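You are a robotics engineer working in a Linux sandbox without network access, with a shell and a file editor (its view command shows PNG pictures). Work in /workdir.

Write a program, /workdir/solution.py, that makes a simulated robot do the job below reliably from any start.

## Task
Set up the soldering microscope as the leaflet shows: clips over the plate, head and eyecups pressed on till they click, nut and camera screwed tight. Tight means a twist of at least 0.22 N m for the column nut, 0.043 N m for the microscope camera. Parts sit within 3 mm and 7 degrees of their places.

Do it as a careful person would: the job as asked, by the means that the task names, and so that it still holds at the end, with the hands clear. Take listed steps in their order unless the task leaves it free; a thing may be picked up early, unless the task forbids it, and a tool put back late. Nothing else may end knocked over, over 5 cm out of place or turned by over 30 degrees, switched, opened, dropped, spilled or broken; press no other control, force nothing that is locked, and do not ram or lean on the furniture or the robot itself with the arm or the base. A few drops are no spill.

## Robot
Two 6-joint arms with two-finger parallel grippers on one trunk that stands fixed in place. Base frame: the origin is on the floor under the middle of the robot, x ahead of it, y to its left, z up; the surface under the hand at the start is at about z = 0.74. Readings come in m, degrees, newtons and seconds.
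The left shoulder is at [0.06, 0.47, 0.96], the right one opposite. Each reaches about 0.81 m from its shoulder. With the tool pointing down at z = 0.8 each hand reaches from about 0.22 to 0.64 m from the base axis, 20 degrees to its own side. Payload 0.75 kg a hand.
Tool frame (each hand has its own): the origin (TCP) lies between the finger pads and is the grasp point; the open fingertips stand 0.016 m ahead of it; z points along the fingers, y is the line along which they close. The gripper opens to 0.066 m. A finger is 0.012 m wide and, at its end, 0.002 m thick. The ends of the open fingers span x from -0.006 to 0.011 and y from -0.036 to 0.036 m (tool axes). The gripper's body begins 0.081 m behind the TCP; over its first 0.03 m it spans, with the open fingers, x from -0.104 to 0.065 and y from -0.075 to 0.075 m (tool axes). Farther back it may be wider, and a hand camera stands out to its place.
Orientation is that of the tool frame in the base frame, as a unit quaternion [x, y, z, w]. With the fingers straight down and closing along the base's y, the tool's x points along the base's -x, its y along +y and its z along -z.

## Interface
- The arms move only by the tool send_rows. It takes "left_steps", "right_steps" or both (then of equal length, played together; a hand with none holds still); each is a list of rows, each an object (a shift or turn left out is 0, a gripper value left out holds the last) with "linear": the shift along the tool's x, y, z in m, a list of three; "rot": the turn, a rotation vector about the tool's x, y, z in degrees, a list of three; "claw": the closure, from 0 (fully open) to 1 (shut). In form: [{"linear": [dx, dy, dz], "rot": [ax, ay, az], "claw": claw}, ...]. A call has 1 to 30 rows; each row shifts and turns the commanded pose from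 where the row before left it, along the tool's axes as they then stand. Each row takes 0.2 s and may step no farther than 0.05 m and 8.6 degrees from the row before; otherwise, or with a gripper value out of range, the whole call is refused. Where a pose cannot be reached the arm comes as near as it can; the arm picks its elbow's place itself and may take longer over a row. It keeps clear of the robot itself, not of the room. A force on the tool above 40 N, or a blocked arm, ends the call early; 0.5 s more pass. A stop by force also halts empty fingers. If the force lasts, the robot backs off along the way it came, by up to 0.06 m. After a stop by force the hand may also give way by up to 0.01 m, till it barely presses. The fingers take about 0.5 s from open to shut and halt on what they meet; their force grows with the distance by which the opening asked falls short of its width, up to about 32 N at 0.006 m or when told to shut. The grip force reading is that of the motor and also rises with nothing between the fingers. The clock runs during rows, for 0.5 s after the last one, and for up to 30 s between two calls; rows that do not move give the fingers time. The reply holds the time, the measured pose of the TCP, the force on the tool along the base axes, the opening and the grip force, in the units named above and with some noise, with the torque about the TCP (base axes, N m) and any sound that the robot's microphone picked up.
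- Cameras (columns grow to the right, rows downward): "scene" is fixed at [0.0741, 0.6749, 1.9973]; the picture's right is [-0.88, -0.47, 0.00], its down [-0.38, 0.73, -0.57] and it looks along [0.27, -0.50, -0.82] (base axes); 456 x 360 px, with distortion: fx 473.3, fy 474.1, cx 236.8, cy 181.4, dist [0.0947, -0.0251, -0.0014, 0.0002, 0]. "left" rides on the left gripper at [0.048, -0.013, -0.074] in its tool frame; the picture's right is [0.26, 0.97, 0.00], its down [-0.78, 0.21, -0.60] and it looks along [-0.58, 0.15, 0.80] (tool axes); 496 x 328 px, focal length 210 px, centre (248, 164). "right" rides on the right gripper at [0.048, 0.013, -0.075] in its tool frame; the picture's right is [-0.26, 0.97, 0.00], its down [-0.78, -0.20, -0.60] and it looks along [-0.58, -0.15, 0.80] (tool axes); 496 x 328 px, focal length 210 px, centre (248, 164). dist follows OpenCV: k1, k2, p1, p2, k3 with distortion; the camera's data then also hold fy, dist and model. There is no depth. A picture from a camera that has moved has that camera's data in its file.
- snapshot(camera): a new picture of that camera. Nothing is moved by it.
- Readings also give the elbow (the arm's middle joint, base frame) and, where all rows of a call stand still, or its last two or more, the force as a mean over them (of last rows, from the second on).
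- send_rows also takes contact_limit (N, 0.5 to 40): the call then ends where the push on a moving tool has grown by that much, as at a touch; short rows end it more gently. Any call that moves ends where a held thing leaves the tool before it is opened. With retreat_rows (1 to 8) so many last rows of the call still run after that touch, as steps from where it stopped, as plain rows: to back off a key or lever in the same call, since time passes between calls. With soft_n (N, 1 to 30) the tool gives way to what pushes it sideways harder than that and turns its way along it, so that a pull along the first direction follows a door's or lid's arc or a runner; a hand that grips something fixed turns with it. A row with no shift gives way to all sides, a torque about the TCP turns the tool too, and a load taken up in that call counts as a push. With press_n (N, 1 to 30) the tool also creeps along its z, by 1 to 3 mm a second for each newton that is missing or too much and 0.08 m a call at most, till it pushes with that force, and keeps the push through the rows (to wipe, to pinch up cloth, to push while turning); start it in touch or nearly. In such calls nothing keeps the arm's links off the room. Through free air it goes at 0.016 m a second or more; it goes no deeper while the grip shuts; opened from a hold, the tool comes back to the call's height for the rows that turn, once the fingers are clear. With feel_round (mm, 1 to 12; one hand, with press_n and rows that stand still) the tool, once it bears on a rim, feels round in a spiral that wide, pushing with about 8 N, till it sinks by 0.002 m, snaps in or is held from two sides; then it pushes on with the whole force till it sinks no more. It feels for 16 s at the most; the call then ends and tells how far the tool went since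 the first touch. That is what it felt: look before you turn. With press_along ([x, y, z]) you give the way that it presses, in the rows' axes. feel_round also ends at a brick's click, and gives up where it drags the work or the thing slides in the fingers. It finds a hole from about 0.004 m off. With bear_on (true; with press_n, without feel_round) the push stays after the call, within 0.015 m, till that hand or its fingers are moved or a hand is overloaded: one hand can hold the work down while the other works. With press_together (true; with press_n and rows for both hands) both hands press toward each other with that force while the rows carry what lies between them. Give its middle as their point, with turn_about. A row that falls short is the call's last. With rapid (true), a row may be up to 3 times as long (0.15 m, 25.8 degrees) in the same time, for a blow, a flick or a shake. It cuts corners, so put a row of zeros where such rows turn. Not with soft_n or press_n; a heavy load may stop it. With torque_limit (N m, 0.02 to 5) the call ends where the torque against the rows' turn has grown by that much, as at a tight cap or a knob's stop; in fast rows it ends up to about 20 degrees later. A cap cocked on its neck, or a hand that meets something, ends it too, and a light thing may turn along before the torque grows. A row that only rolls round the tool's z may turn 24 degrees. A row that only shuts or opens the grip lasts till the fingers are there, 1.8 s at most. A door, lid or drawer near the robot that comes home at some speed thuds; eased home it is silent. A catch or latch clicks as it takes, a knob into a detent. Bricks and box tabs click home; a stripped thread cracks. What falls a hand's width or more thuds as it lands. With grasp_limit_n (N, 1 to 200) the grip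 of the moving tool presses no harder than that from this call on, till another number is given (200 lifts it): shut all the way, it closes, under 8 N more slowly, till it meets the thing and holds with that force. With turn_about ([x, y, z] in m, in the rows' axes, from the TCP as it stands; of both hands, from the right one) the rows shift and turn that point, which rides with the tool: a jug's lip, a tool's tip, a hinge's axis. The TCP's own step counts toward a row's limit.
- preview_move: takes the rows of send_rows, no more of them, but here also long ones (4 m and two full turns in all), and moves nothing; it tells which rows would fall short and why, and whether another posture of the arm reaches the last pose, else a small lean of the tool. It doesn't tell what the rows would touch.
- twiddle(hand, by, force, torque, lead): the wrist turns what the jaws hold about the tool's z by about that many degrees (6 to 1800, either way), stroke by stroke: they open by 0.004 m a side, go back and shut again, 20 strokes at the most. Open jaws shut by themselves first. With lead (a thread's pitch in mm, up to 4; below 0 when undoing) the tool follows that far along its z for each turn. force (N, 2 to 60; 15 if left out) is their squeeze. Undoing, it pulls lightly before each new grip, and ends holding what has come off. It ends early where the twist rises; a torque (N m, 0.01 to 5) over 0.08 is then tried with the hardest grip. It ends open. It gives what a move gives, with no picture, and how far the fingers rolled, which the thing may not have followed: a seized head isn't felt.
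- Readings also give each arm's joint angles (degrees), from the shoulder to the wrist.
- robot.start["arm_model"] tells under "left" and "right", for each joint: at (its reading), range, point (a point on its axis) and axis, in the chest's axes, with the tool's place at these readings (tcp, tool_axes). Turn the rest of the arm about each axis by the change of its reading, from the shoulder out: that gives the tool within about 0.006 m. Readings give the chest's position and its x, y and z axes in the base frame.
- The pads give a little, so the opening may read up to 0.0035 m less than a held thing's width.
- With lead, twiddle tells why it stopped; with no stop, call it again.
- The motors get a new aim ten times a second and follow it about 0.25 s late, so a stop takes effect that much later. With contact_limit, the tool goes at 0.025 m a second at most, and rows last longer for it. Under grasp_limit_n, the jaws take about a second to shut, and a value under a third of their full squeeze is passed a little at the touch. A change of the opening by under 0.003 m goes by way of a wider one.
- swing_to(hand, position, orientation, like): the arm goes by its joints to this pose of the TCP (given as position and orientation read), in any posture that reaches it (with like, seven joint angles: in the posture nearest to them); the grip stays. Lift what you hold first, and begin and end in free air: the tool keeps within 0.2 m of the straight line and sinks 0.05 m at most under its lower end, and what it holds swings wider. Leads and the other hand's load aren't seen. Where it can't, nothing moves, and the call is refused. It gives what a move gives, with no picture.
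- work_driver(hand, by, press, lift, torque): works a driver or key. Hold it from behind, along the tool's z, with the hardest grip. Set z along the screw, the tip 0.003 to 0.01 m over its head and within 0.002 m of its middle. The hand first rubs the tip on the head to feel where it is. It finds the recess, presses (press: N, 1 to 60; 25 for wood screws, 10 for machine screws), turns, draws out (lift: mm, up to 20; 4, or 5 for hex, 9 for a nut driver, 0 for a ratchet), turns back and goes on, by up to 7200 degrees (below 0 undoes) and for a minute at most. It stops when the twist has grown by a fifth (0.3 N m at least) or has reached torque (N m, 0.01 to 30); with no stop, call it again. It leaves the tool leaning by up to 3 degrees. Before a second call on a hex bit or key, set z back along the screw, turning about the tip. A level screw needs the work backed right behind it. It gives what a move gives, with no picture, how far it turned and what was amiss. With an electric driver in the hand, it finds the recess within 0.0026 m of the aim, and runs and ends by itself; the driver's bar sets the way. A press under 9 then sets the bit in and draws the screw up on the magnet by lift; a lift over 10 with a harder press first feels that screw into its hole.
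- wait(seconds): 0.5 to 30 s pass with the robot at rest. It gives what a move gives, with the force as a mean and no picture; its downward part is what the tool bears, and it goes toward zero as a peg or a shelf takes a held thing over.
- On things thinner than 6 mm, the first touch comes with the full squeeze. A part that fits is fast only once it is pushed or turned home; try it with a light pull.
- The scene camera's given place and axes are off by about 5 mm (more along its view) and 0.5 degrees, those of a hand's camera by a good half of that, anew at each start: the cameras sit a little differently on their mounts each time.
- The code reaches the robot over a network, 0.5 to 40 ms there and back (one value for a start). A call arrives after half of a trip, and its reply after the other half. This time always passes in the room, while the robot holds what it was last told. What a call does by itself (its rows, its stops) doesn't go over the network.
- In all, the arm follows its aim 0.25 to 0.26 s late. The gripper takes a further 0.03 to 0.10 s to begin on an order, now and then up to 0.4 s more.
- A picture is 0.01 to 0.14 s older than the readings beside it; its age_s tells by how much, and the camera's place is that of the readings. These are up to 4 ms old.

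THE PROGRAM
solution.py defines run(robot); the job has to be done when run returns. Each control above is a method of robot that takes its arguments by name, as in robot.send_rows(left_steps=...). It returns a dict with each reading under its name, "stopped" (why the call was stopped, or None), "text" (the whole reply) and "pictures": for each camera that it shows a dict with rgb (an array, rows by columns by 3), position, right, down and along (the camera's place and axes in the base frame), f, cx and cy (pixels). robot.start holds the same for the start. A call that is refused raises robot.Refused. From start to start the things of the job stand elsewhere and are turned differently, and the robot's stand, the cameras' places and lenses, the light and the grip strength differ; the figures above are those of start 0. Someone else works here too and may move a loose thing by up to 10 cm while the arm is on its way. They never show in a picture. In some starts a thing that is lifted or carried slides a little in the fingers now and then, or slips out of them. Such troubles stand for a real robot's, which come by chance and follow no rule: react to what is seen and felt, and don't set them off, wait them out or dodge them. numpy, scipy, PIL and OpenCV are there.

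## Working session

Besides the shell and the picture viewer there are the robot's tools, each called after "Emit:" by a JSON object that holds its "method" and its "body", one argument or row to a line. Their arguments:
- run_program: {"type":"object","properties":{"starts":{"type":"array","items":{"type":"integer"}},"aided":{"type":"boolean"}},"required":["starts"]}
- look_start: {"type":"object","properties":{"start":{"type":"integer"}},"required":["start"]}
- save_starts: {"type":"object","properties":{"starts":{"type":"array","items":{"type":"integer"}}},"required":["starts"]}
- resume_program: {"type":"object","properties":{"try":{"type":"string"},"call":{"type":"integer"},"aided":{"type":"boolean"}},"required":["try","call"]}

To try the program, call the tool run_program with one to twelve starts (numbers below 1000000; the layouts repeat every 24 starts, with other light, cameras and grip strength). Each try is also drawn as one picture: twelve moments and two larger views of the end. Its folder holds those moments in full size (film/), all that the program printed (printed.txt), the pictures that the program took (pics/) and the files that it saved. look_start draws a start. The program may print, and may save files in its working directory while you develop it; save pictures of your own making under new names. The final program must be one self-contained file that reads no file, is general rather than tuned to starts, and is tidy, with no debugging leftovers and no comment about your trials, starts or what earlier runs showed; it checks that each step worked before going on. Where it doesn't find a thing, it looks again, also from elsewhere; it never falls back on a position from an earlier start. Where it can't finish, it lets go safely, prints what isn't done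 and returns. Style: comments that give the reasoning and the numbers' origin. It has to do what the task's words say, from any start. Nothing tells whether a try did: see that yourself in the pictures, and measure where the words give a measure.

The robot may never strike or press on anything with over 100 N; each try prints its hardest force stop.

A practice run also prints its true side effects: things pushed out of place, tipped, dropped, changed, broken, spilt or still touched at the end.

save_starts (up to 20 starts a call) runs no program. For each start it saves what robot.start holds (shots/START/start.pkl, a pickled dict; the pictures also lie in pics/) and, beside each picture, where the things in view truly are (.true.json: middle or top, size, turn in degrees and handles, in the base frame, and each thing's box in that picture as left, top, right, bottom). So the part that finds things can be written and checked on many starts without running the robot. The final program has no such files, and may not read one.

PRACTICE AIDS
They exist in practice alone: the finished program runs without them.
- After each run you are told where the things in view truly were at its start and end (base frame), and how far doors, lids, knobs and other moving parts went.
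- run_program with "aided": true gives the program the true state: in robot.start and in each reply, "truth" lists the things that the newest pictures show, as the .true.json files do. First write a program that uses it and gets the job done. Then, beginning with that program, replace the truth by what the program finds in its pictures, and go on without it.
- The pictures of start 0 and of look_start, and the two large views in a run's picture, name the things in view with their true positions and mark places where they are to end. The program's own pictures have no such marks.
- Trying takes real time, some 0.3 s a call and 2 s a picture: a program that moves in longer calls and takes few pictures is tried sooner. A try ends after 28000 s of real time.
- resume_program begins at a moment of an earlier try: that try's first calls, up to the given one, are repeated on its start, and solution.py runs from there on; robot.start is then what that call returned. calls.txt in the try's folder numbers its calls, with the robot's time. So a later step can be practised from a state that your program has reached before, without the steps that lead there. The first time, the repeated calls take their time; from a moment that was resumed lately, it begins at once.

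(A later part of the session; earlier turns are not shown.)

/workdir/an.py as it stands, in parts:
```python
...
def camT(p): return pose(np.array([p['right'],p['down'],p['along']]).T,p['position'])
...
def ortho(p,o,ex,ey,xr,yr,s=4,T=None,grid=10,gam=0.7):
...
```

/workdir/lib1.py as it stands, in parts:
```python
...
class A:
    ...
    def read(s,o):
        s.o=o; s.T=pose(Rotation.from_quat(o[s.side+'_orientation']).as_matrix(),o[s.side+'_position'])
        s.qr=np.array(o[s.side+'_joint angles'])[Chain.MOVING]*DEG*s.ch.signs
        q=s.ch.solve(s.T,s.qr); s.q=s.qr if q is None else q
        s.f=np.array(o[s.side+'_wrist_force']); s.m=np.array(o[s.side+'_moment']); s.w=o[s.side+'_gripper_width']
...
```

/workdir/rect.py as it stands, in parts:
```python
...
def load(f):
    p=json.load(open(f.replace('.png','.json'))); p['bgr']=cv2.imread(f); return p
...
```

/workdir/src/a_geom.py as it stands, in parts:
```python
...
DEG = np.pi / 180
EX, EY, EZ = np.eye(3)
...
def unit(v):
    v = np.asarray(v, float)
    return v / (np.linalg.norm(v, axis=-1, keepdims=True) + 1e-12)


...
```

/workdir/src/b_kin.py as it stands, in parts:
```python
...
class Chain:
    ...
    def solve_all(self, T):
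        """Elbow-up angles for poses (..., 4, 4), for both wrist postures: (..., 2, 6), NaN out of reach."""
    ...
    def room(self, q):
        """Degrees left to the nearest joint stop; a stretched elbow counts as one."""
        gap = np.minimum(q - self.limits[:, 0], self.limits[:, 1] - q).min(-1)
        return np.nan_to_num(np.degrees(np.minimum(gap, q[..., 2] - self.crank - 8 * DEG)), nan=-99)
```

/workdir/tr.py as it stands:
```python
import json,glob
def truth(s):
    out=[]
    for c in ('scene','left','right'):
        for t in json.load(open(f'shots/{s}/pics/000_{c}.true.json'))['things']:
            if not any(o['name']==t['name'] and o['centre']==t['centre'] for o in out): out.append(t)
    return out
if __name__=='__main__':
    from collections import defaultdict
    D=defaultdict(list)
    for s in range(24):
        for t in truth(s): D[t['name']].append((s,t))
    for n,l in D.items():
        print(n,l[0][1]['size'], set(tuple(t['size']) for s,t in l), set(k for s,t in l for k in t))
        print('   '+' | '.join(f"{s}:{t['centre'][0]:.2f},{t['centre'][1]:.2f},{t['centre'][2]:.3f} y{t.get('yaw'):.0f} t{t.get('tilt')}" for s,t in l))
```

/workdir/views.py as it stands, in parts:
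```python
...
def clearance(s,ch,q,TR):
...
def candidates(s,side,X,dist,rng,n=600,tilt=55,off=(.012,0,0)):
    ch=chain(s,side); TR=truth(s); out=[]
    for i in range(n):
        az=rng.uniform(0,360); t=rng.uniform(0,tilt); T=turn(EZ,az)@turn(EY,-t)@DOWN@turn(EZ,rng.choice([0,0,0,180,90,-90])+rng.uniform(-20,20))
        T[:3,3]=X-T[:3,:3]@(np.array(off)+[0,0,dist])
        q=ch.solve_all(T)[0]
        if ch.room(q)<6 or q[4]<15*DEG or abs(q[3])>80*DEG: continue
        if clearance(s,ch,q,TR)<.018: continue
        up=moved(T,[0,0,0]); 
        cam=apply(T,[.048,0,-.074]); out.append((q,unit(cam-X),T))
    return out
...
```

```bash
cd /workdir && python3 - <<'EOF'
s=open('views.py').read()
s=s.replace("T[:3,3]=X-T[:3,:3]@(np.array(off)+[0,0,dist])\n        q=ch.solve_all(T)[0]\n        if ch.room(q)<6 or q[4]<15*DEG or abs(q[3])>80*DEG: continue\n        if clearance(s,ch,q,TR)<.018: continue",
"for extra in (0,.012,.025,.04):\n            T[:3,3]=X-T[:3,:3]@(np.array(off)+[0,0,dist+extra])\n            q=ch.solve_all(T)[0]\n            if ch.room(q)<6 or q[4]<15*DEG or abs(q[3])>80*DEG: continue\n            if clearance(s,ch,q,TR)>.018: break\n        else: continue")
open('views.py','w').write(s)
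EOF
time python3 views.py
```

```text
0.442 -0.09999999999999998
stage plate 5 [89, 22, 24, 26, 29]
stage clip 5 [89, 22, 33, 41, 45]
stage clip2 5 [88, 24, 29, 33, 37]
long spacer 5 [88, 25, 26, 34, 48]
focus arm 5 [88, 24, 26, 40, 42]
red collar 5 [87, 30, 28, 37, 38]
ring light 5 [87, 23, 25, 41, 44]
column nut 5 [89, 22, 29, 29, 39]
stand 4
stand 8
stand 4
stand 3
stand 0
zoom body 5 [83, 24, 44, 58, 44]
eyepiece 5 [89, 22, 27, 27, 39]
eyepiece2 5 [88, 21, 25, 29, 30]
camera adapter 5 [89, 24, 26, 32, 40]
microscope head 5 [89, 24, 27, 41, 45]
eyecup 5 [88, 38, 47, 53, 65]
eyecup2 5 [89, 36, 47, 50, 49]
microscope camera 5 [88, 21, 24, 35, 41]
stand 4
stand 8
stand 4
stand 3
stand 3
297
real	1m1.665s
user	1m0.480s
sys	0m1.336s
```

Emit:
{"method": "run_program", "body": {
  "starts": [0]
}}

```text
start 0: the program ran to its end; ended at 866 s after 451 calls; force stops 0; side effects: none; picture: runs/009_start0/film.png
truly, at the start (base frame, m): stage plate middle [0.343, 0.288, 0.751], turned -151.0 degrees; stage clip middle [0.363, 0.128, 0.753], turned -27.0 degrees; stage clip middle [0.338, 0.194, 0.753], turned 12.0 degrees; long spacer middle [0.519, 0.232, 0.785], turned 133.0 degrees; focus arm middle [0.494, 0.136, 0.773], turned -90.0 degrees; red collar middle [0.325, 0.052, 0.754], turned -173.0 degrees; ring light middle [0.438, 0.267, 0.762], turned -145.0 degrees; zoom body middle [0.636, -0.149, 0.785], turned -61.0 degrees; eyepiece middle [0.414, -0.236, 0.773], turned -5.0 degrees; eyepiece middle [0.417, -0.599, 0.755], turned -38.0 degrees; camera adapter middle [0.394, -0.298, 0.776], turned -173.0 degrees; column nut middle [0.471, 0.387, 0.748], turned 69.0 degrees; microscope head middle [0.54, -0.407, 0.784], turned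 -126.0 degrees; eyecup middle [0.659, -0.234, 0.748], turned 129.0 degrees; eyecup middle [0.649, -0.354, 0.748], turned -164.0 degrees; microscope camera middle [0.437, -0.412, 0.769], turned 76.0 degrees
truly, at the end (base frame, m): stage plate middle [0.343, 0.288, 0.751], turned -151.0 degrees; stage clip middle [0.363, 0.128, 0.753], turned -27.0 degrees; stage clip middle [0.338, 0.194, 0.753], turned 12.0 degrees; long spacer middle [0.519, 0.232, 0.785], turned 133.0 degrees; focus arm middle [0.494, 0.136, 0.773], turned -90.0 degrees; red collar middle [0.325, 0.052, 0.754], turned -173.0 degrees; ring light middle [0.438, 0.267, 0.762], turned -145.0 degrees; zoom body middle [0.636, -0.149, 0.785], turned -61.0 degrees; eyepiece middle [0.414, -0.236, 0.773], turned -5.0 degrees; eyepiece middle [0.417, -0.599, 0.755], turned -38.0 degrees; camera adapter middle [0.394, -0.298, 0.776], turned -173.0 degrees; microscope head middle [0.54, -0.407, 0.784], turned -126.0 degrees; eyecup middle [0.659, -0.234, 0.748], turned 129.0 degrees; eyecup middle [0.649, -0.354, 0.748], turned -164.0 degrees; microscope camera middle [0.437, -0.412, 0.769], turned 76.0 degrees; folded teal t-shirt middle [0.472, 0.681, 0.769], turned -89.0 degrees
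```

```bash
cd /workdir && cat > crops.py <<'EOF'
exec(open('an.py').read())
from tr import truth
def crop(p,X,half,size=360,T=None,up=EZ):
    # virtual camera looking at X, world z up
    C=camT(p) if T is None else T; z=unit(X-C[:3,3]); x=np.cross(z,up)
    x=unit(x) if np.linalg.norm(x)>0.15 else unit(np.cross(z,EX)); y=np.cross(z,x)
    return ortho(p,X,x,y,(-half,half),(-half,half),size/2/half,T=T,grid=0,gam=0.75)[:size,:size]
if __name__=='__main__':
    L=[e for e in pickle.load(open(sys.argv[1]+'/log.pkl','rb')) if 'pic' in e]; s=int(sys.argv[2]); names={}
    for t in truth(s): names[t['name']+('2' if t['name'] in names else '')]=t
    rows=[]
    for n in sys.argv[3:]:
        t=names[n]; r=[crop(e['pic'],np.array(t['centre']),int(max(t['size'])*550+14),380) for e in L if e['tag']==n]
        rows.append(np.hstack((r+[r[0]*0]*5)[:5]))
    cv2.imwrite('v/a.png',np.vstack(rows))
EOF
python3 crops.py runs/009_start0 0 "stage clip" "stage clip2" "focus arm" "ring light"; cp v/a.png v/b.png;  python3 crops.py runs/009_start0 0 "zoom body" eyepiece eyepiece2 "microscope head"; cp v/a.png v/c.png;  python3 crops.py runs/009_start0 0 "camera adapter" "microscope camera" eyecup "column nut"
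```

```text
(no output)
```

View /workdir/v/b.png

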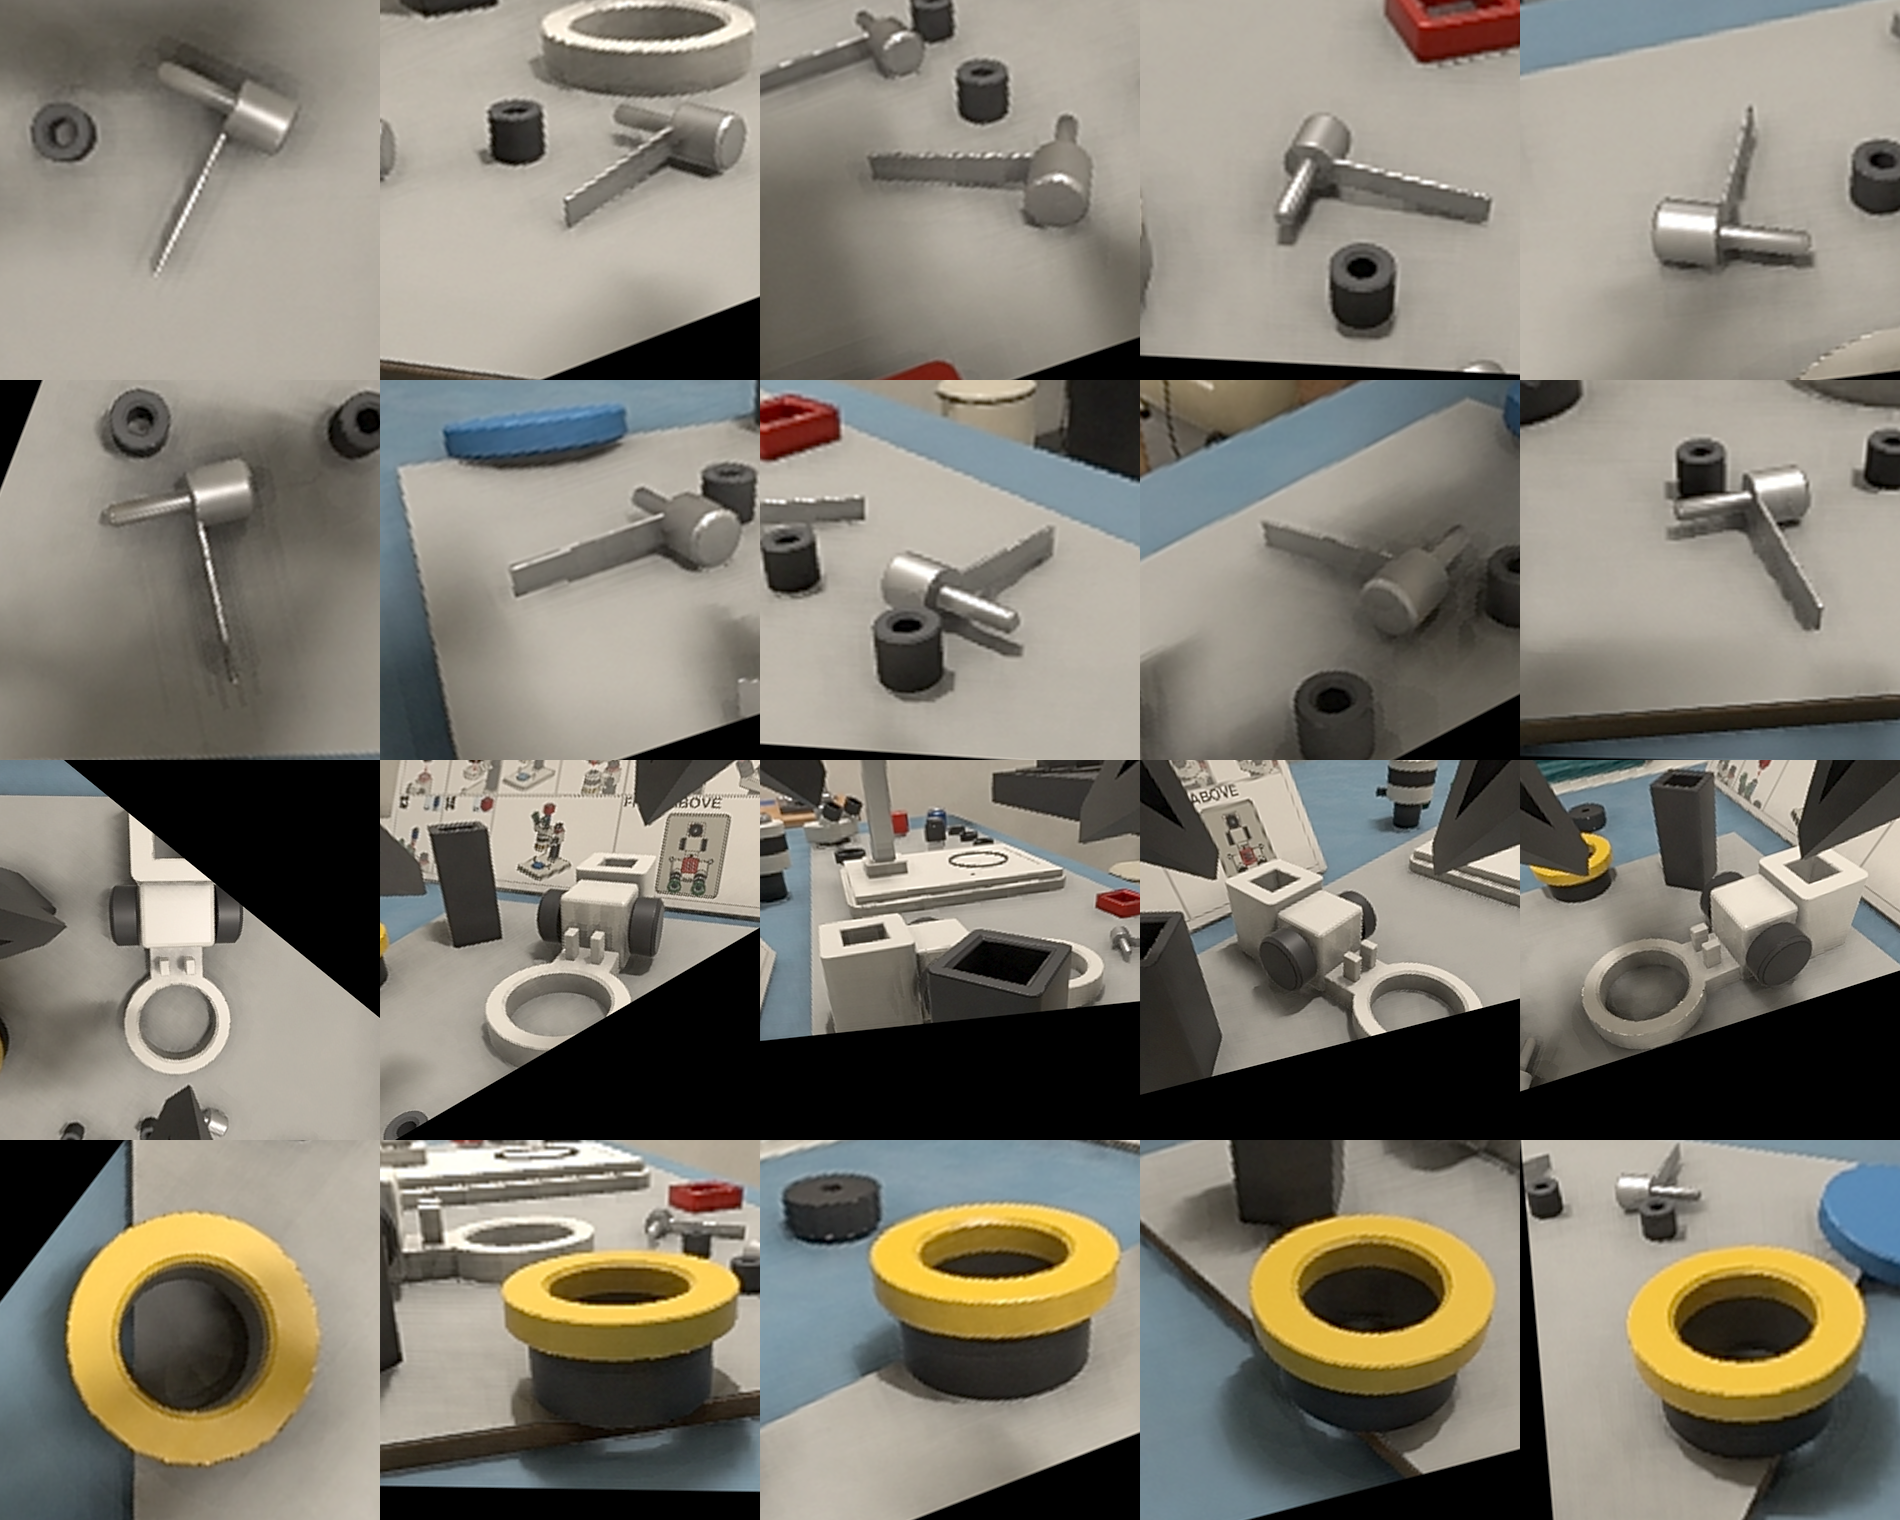

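View /workdir/v/c.png

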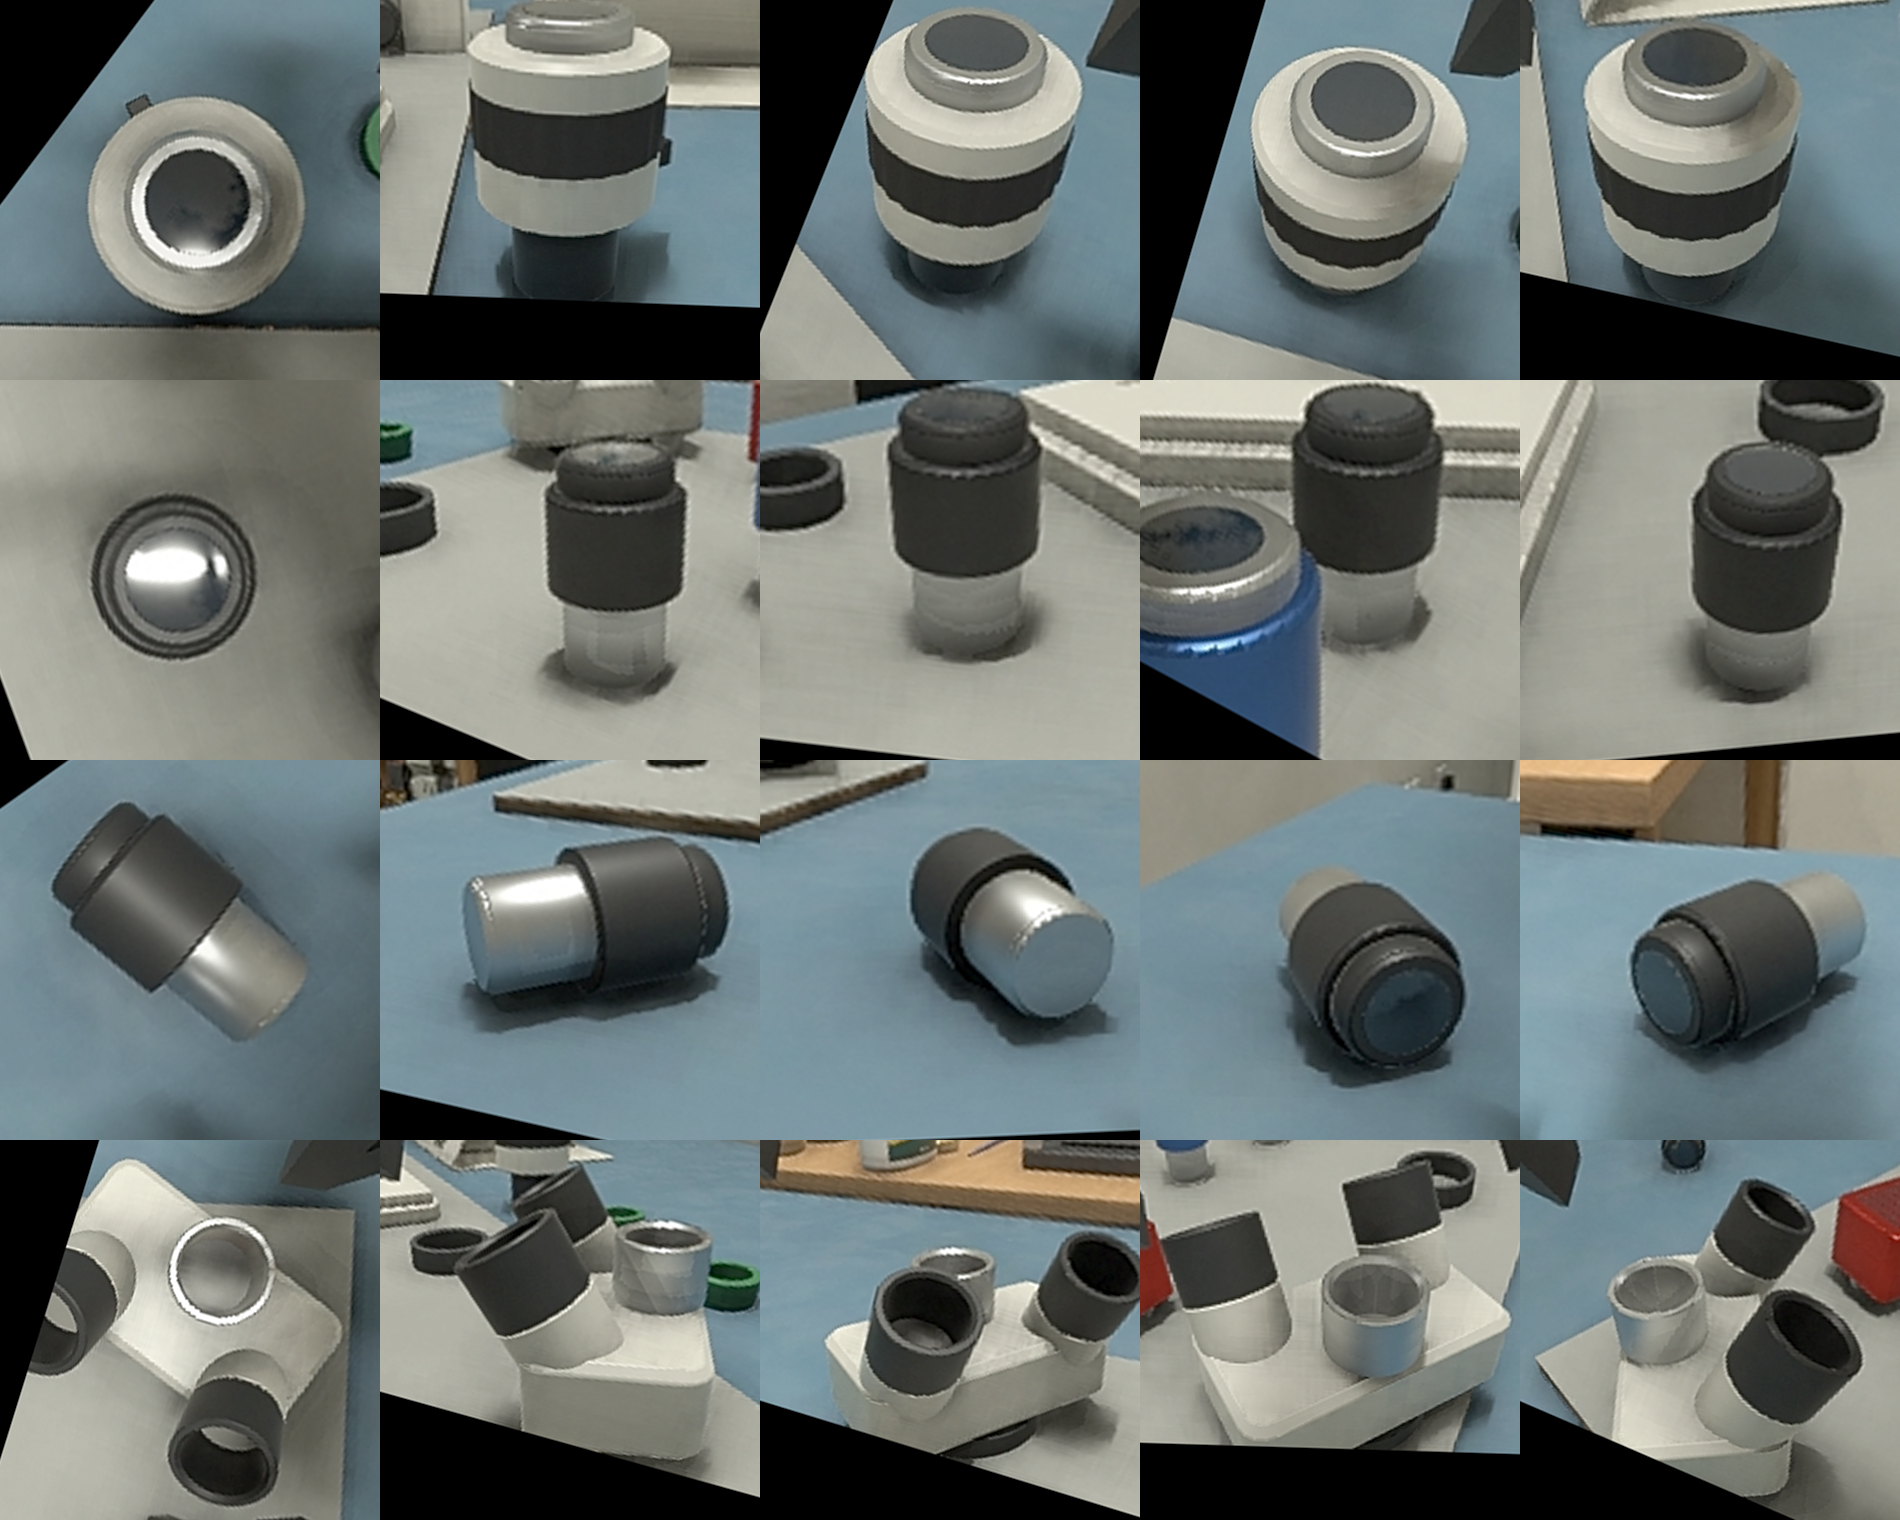

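View /workdir/v/a.png

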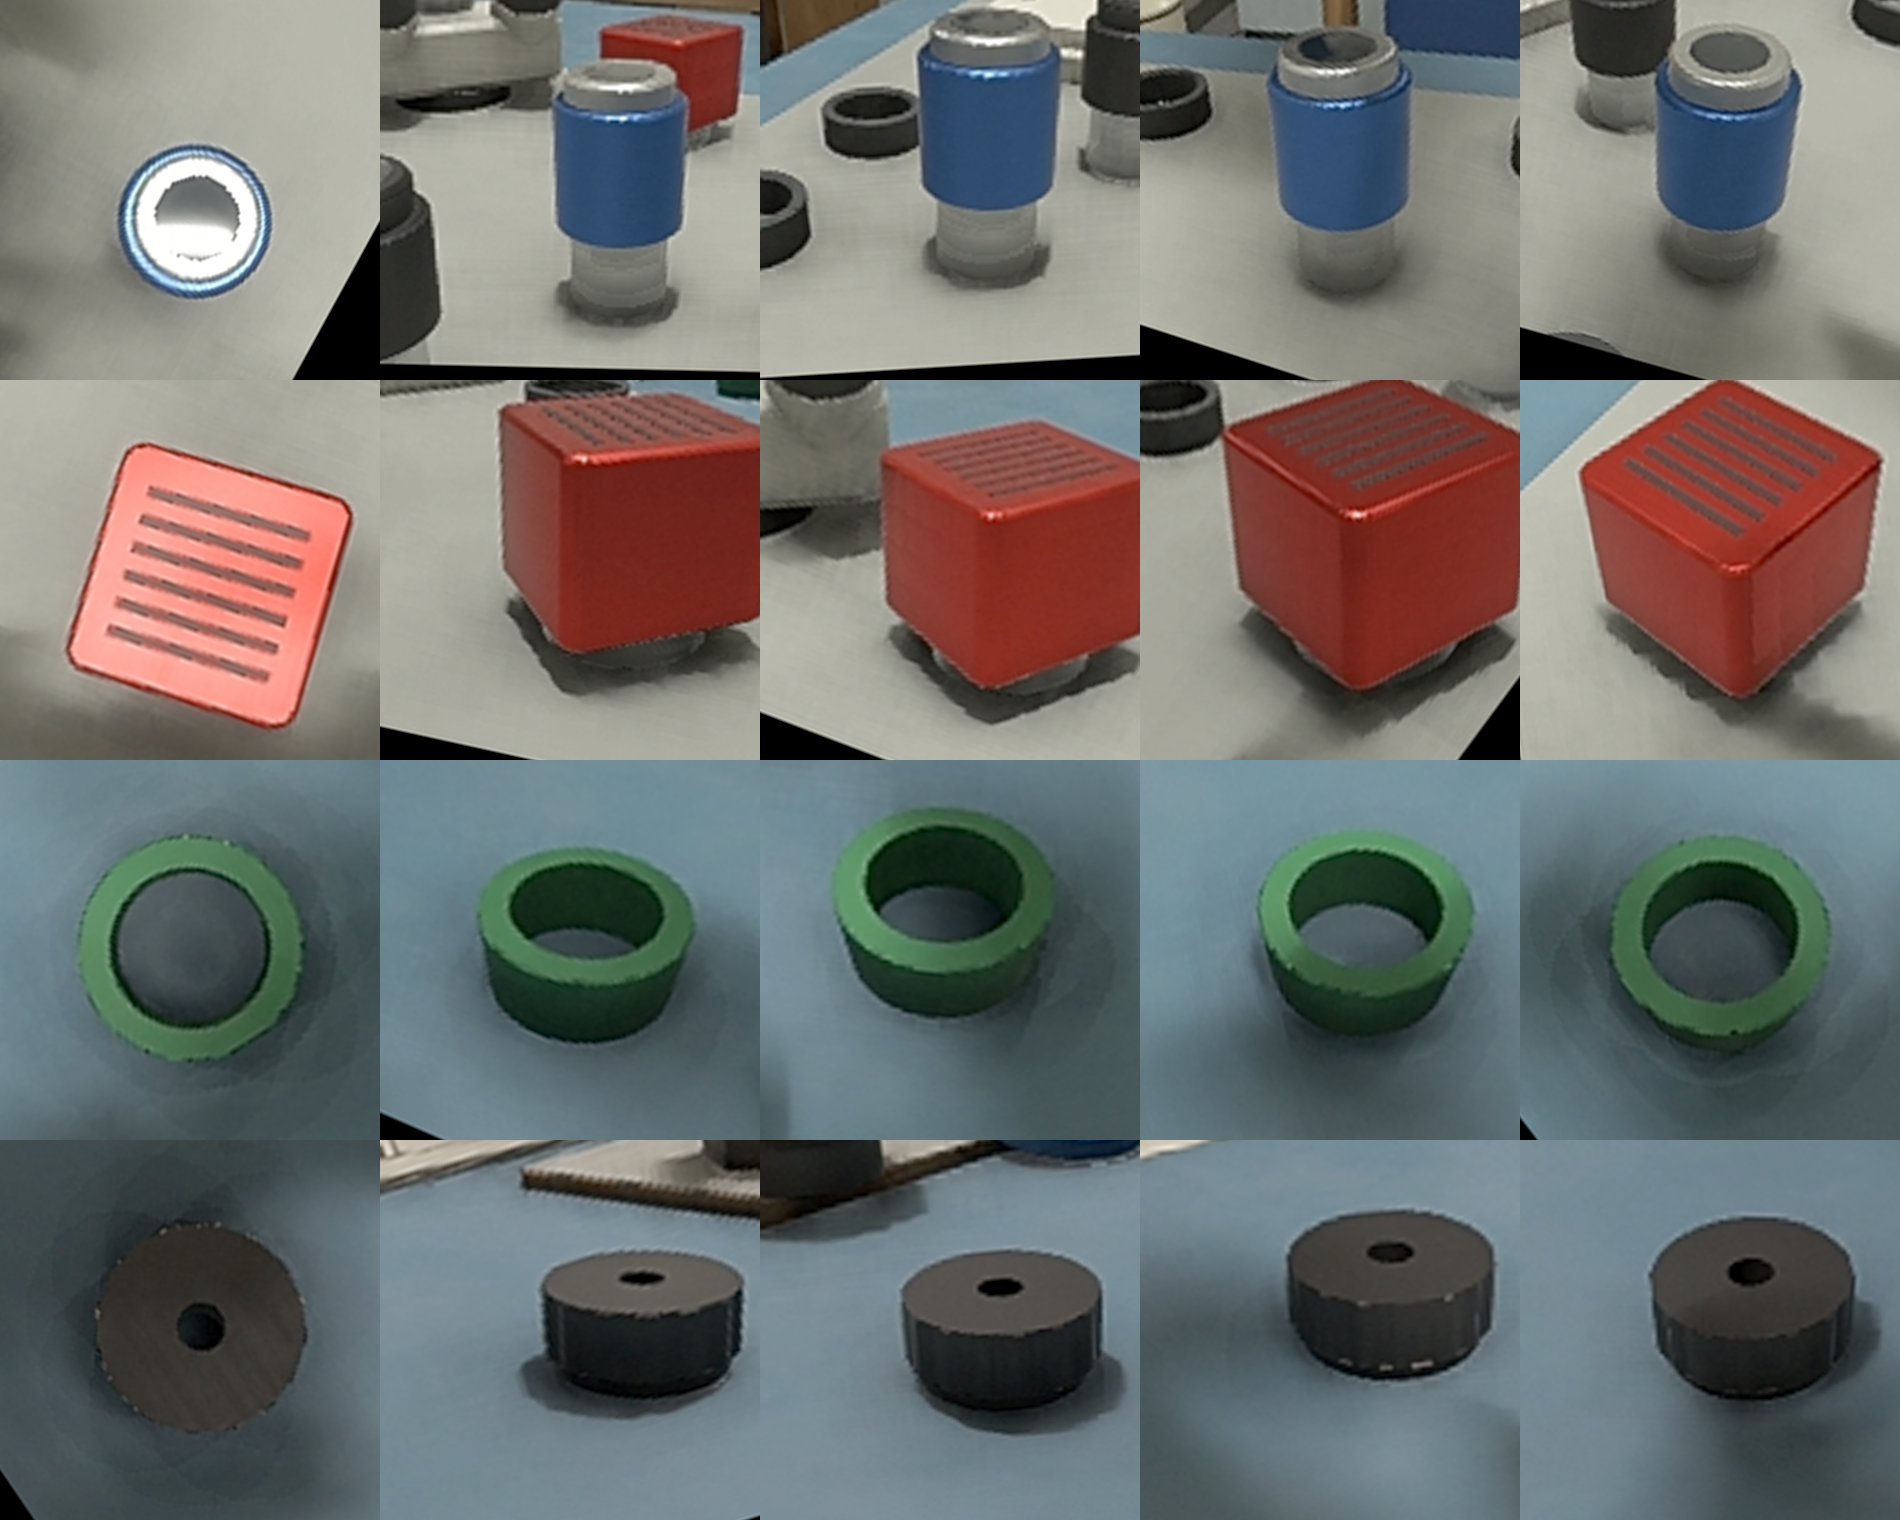

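```bash
cd /workdir && python3 -c "
exec(open('crops.py').read().split('if __name__')[0])
L=[e for e in pickle.load(open('runs/009_start0/log.pkl','rb')) if 'pic' in e]
S=[e for e in L if e['tag']=='stand']; print(len(S))
r=[crop(e['pic'],np.array([.512,-.099,.915]),35,380) for e in (S[12],S[13],S[31],S[32],S[33])]
r2=[crop(e['pic'],np.array([.42,-.099,.775]),85,380) for e in (S[0],S[1],S[2],S[19],S[20])]
r3=[crop(S[i]['pic'],np.array([.512,-.099,.8]),70,380) for i in (16,35,36)]+[crop(S[i]['pic'],np.array([.35,-.3,.75]),110,380) for i in (38,39)]
r4=[crop(e['pic'],np.array(c),h,380) for n,c,h,k in (('long spacer',[.519,.232,.80],45,(0,2)),('red collar',[.325,.052,.754],35,(0,2)),('stage plate',[.343,.288,.751],45,(2,))) for i,e in enumerate([e for e in L if e['tag']==n]) if i in k]
cv2.imwrite('v/a.png',np.vstack([np.hstack(x) for x in (r,r2,r3,r4)]))
"
```

```text
41
```

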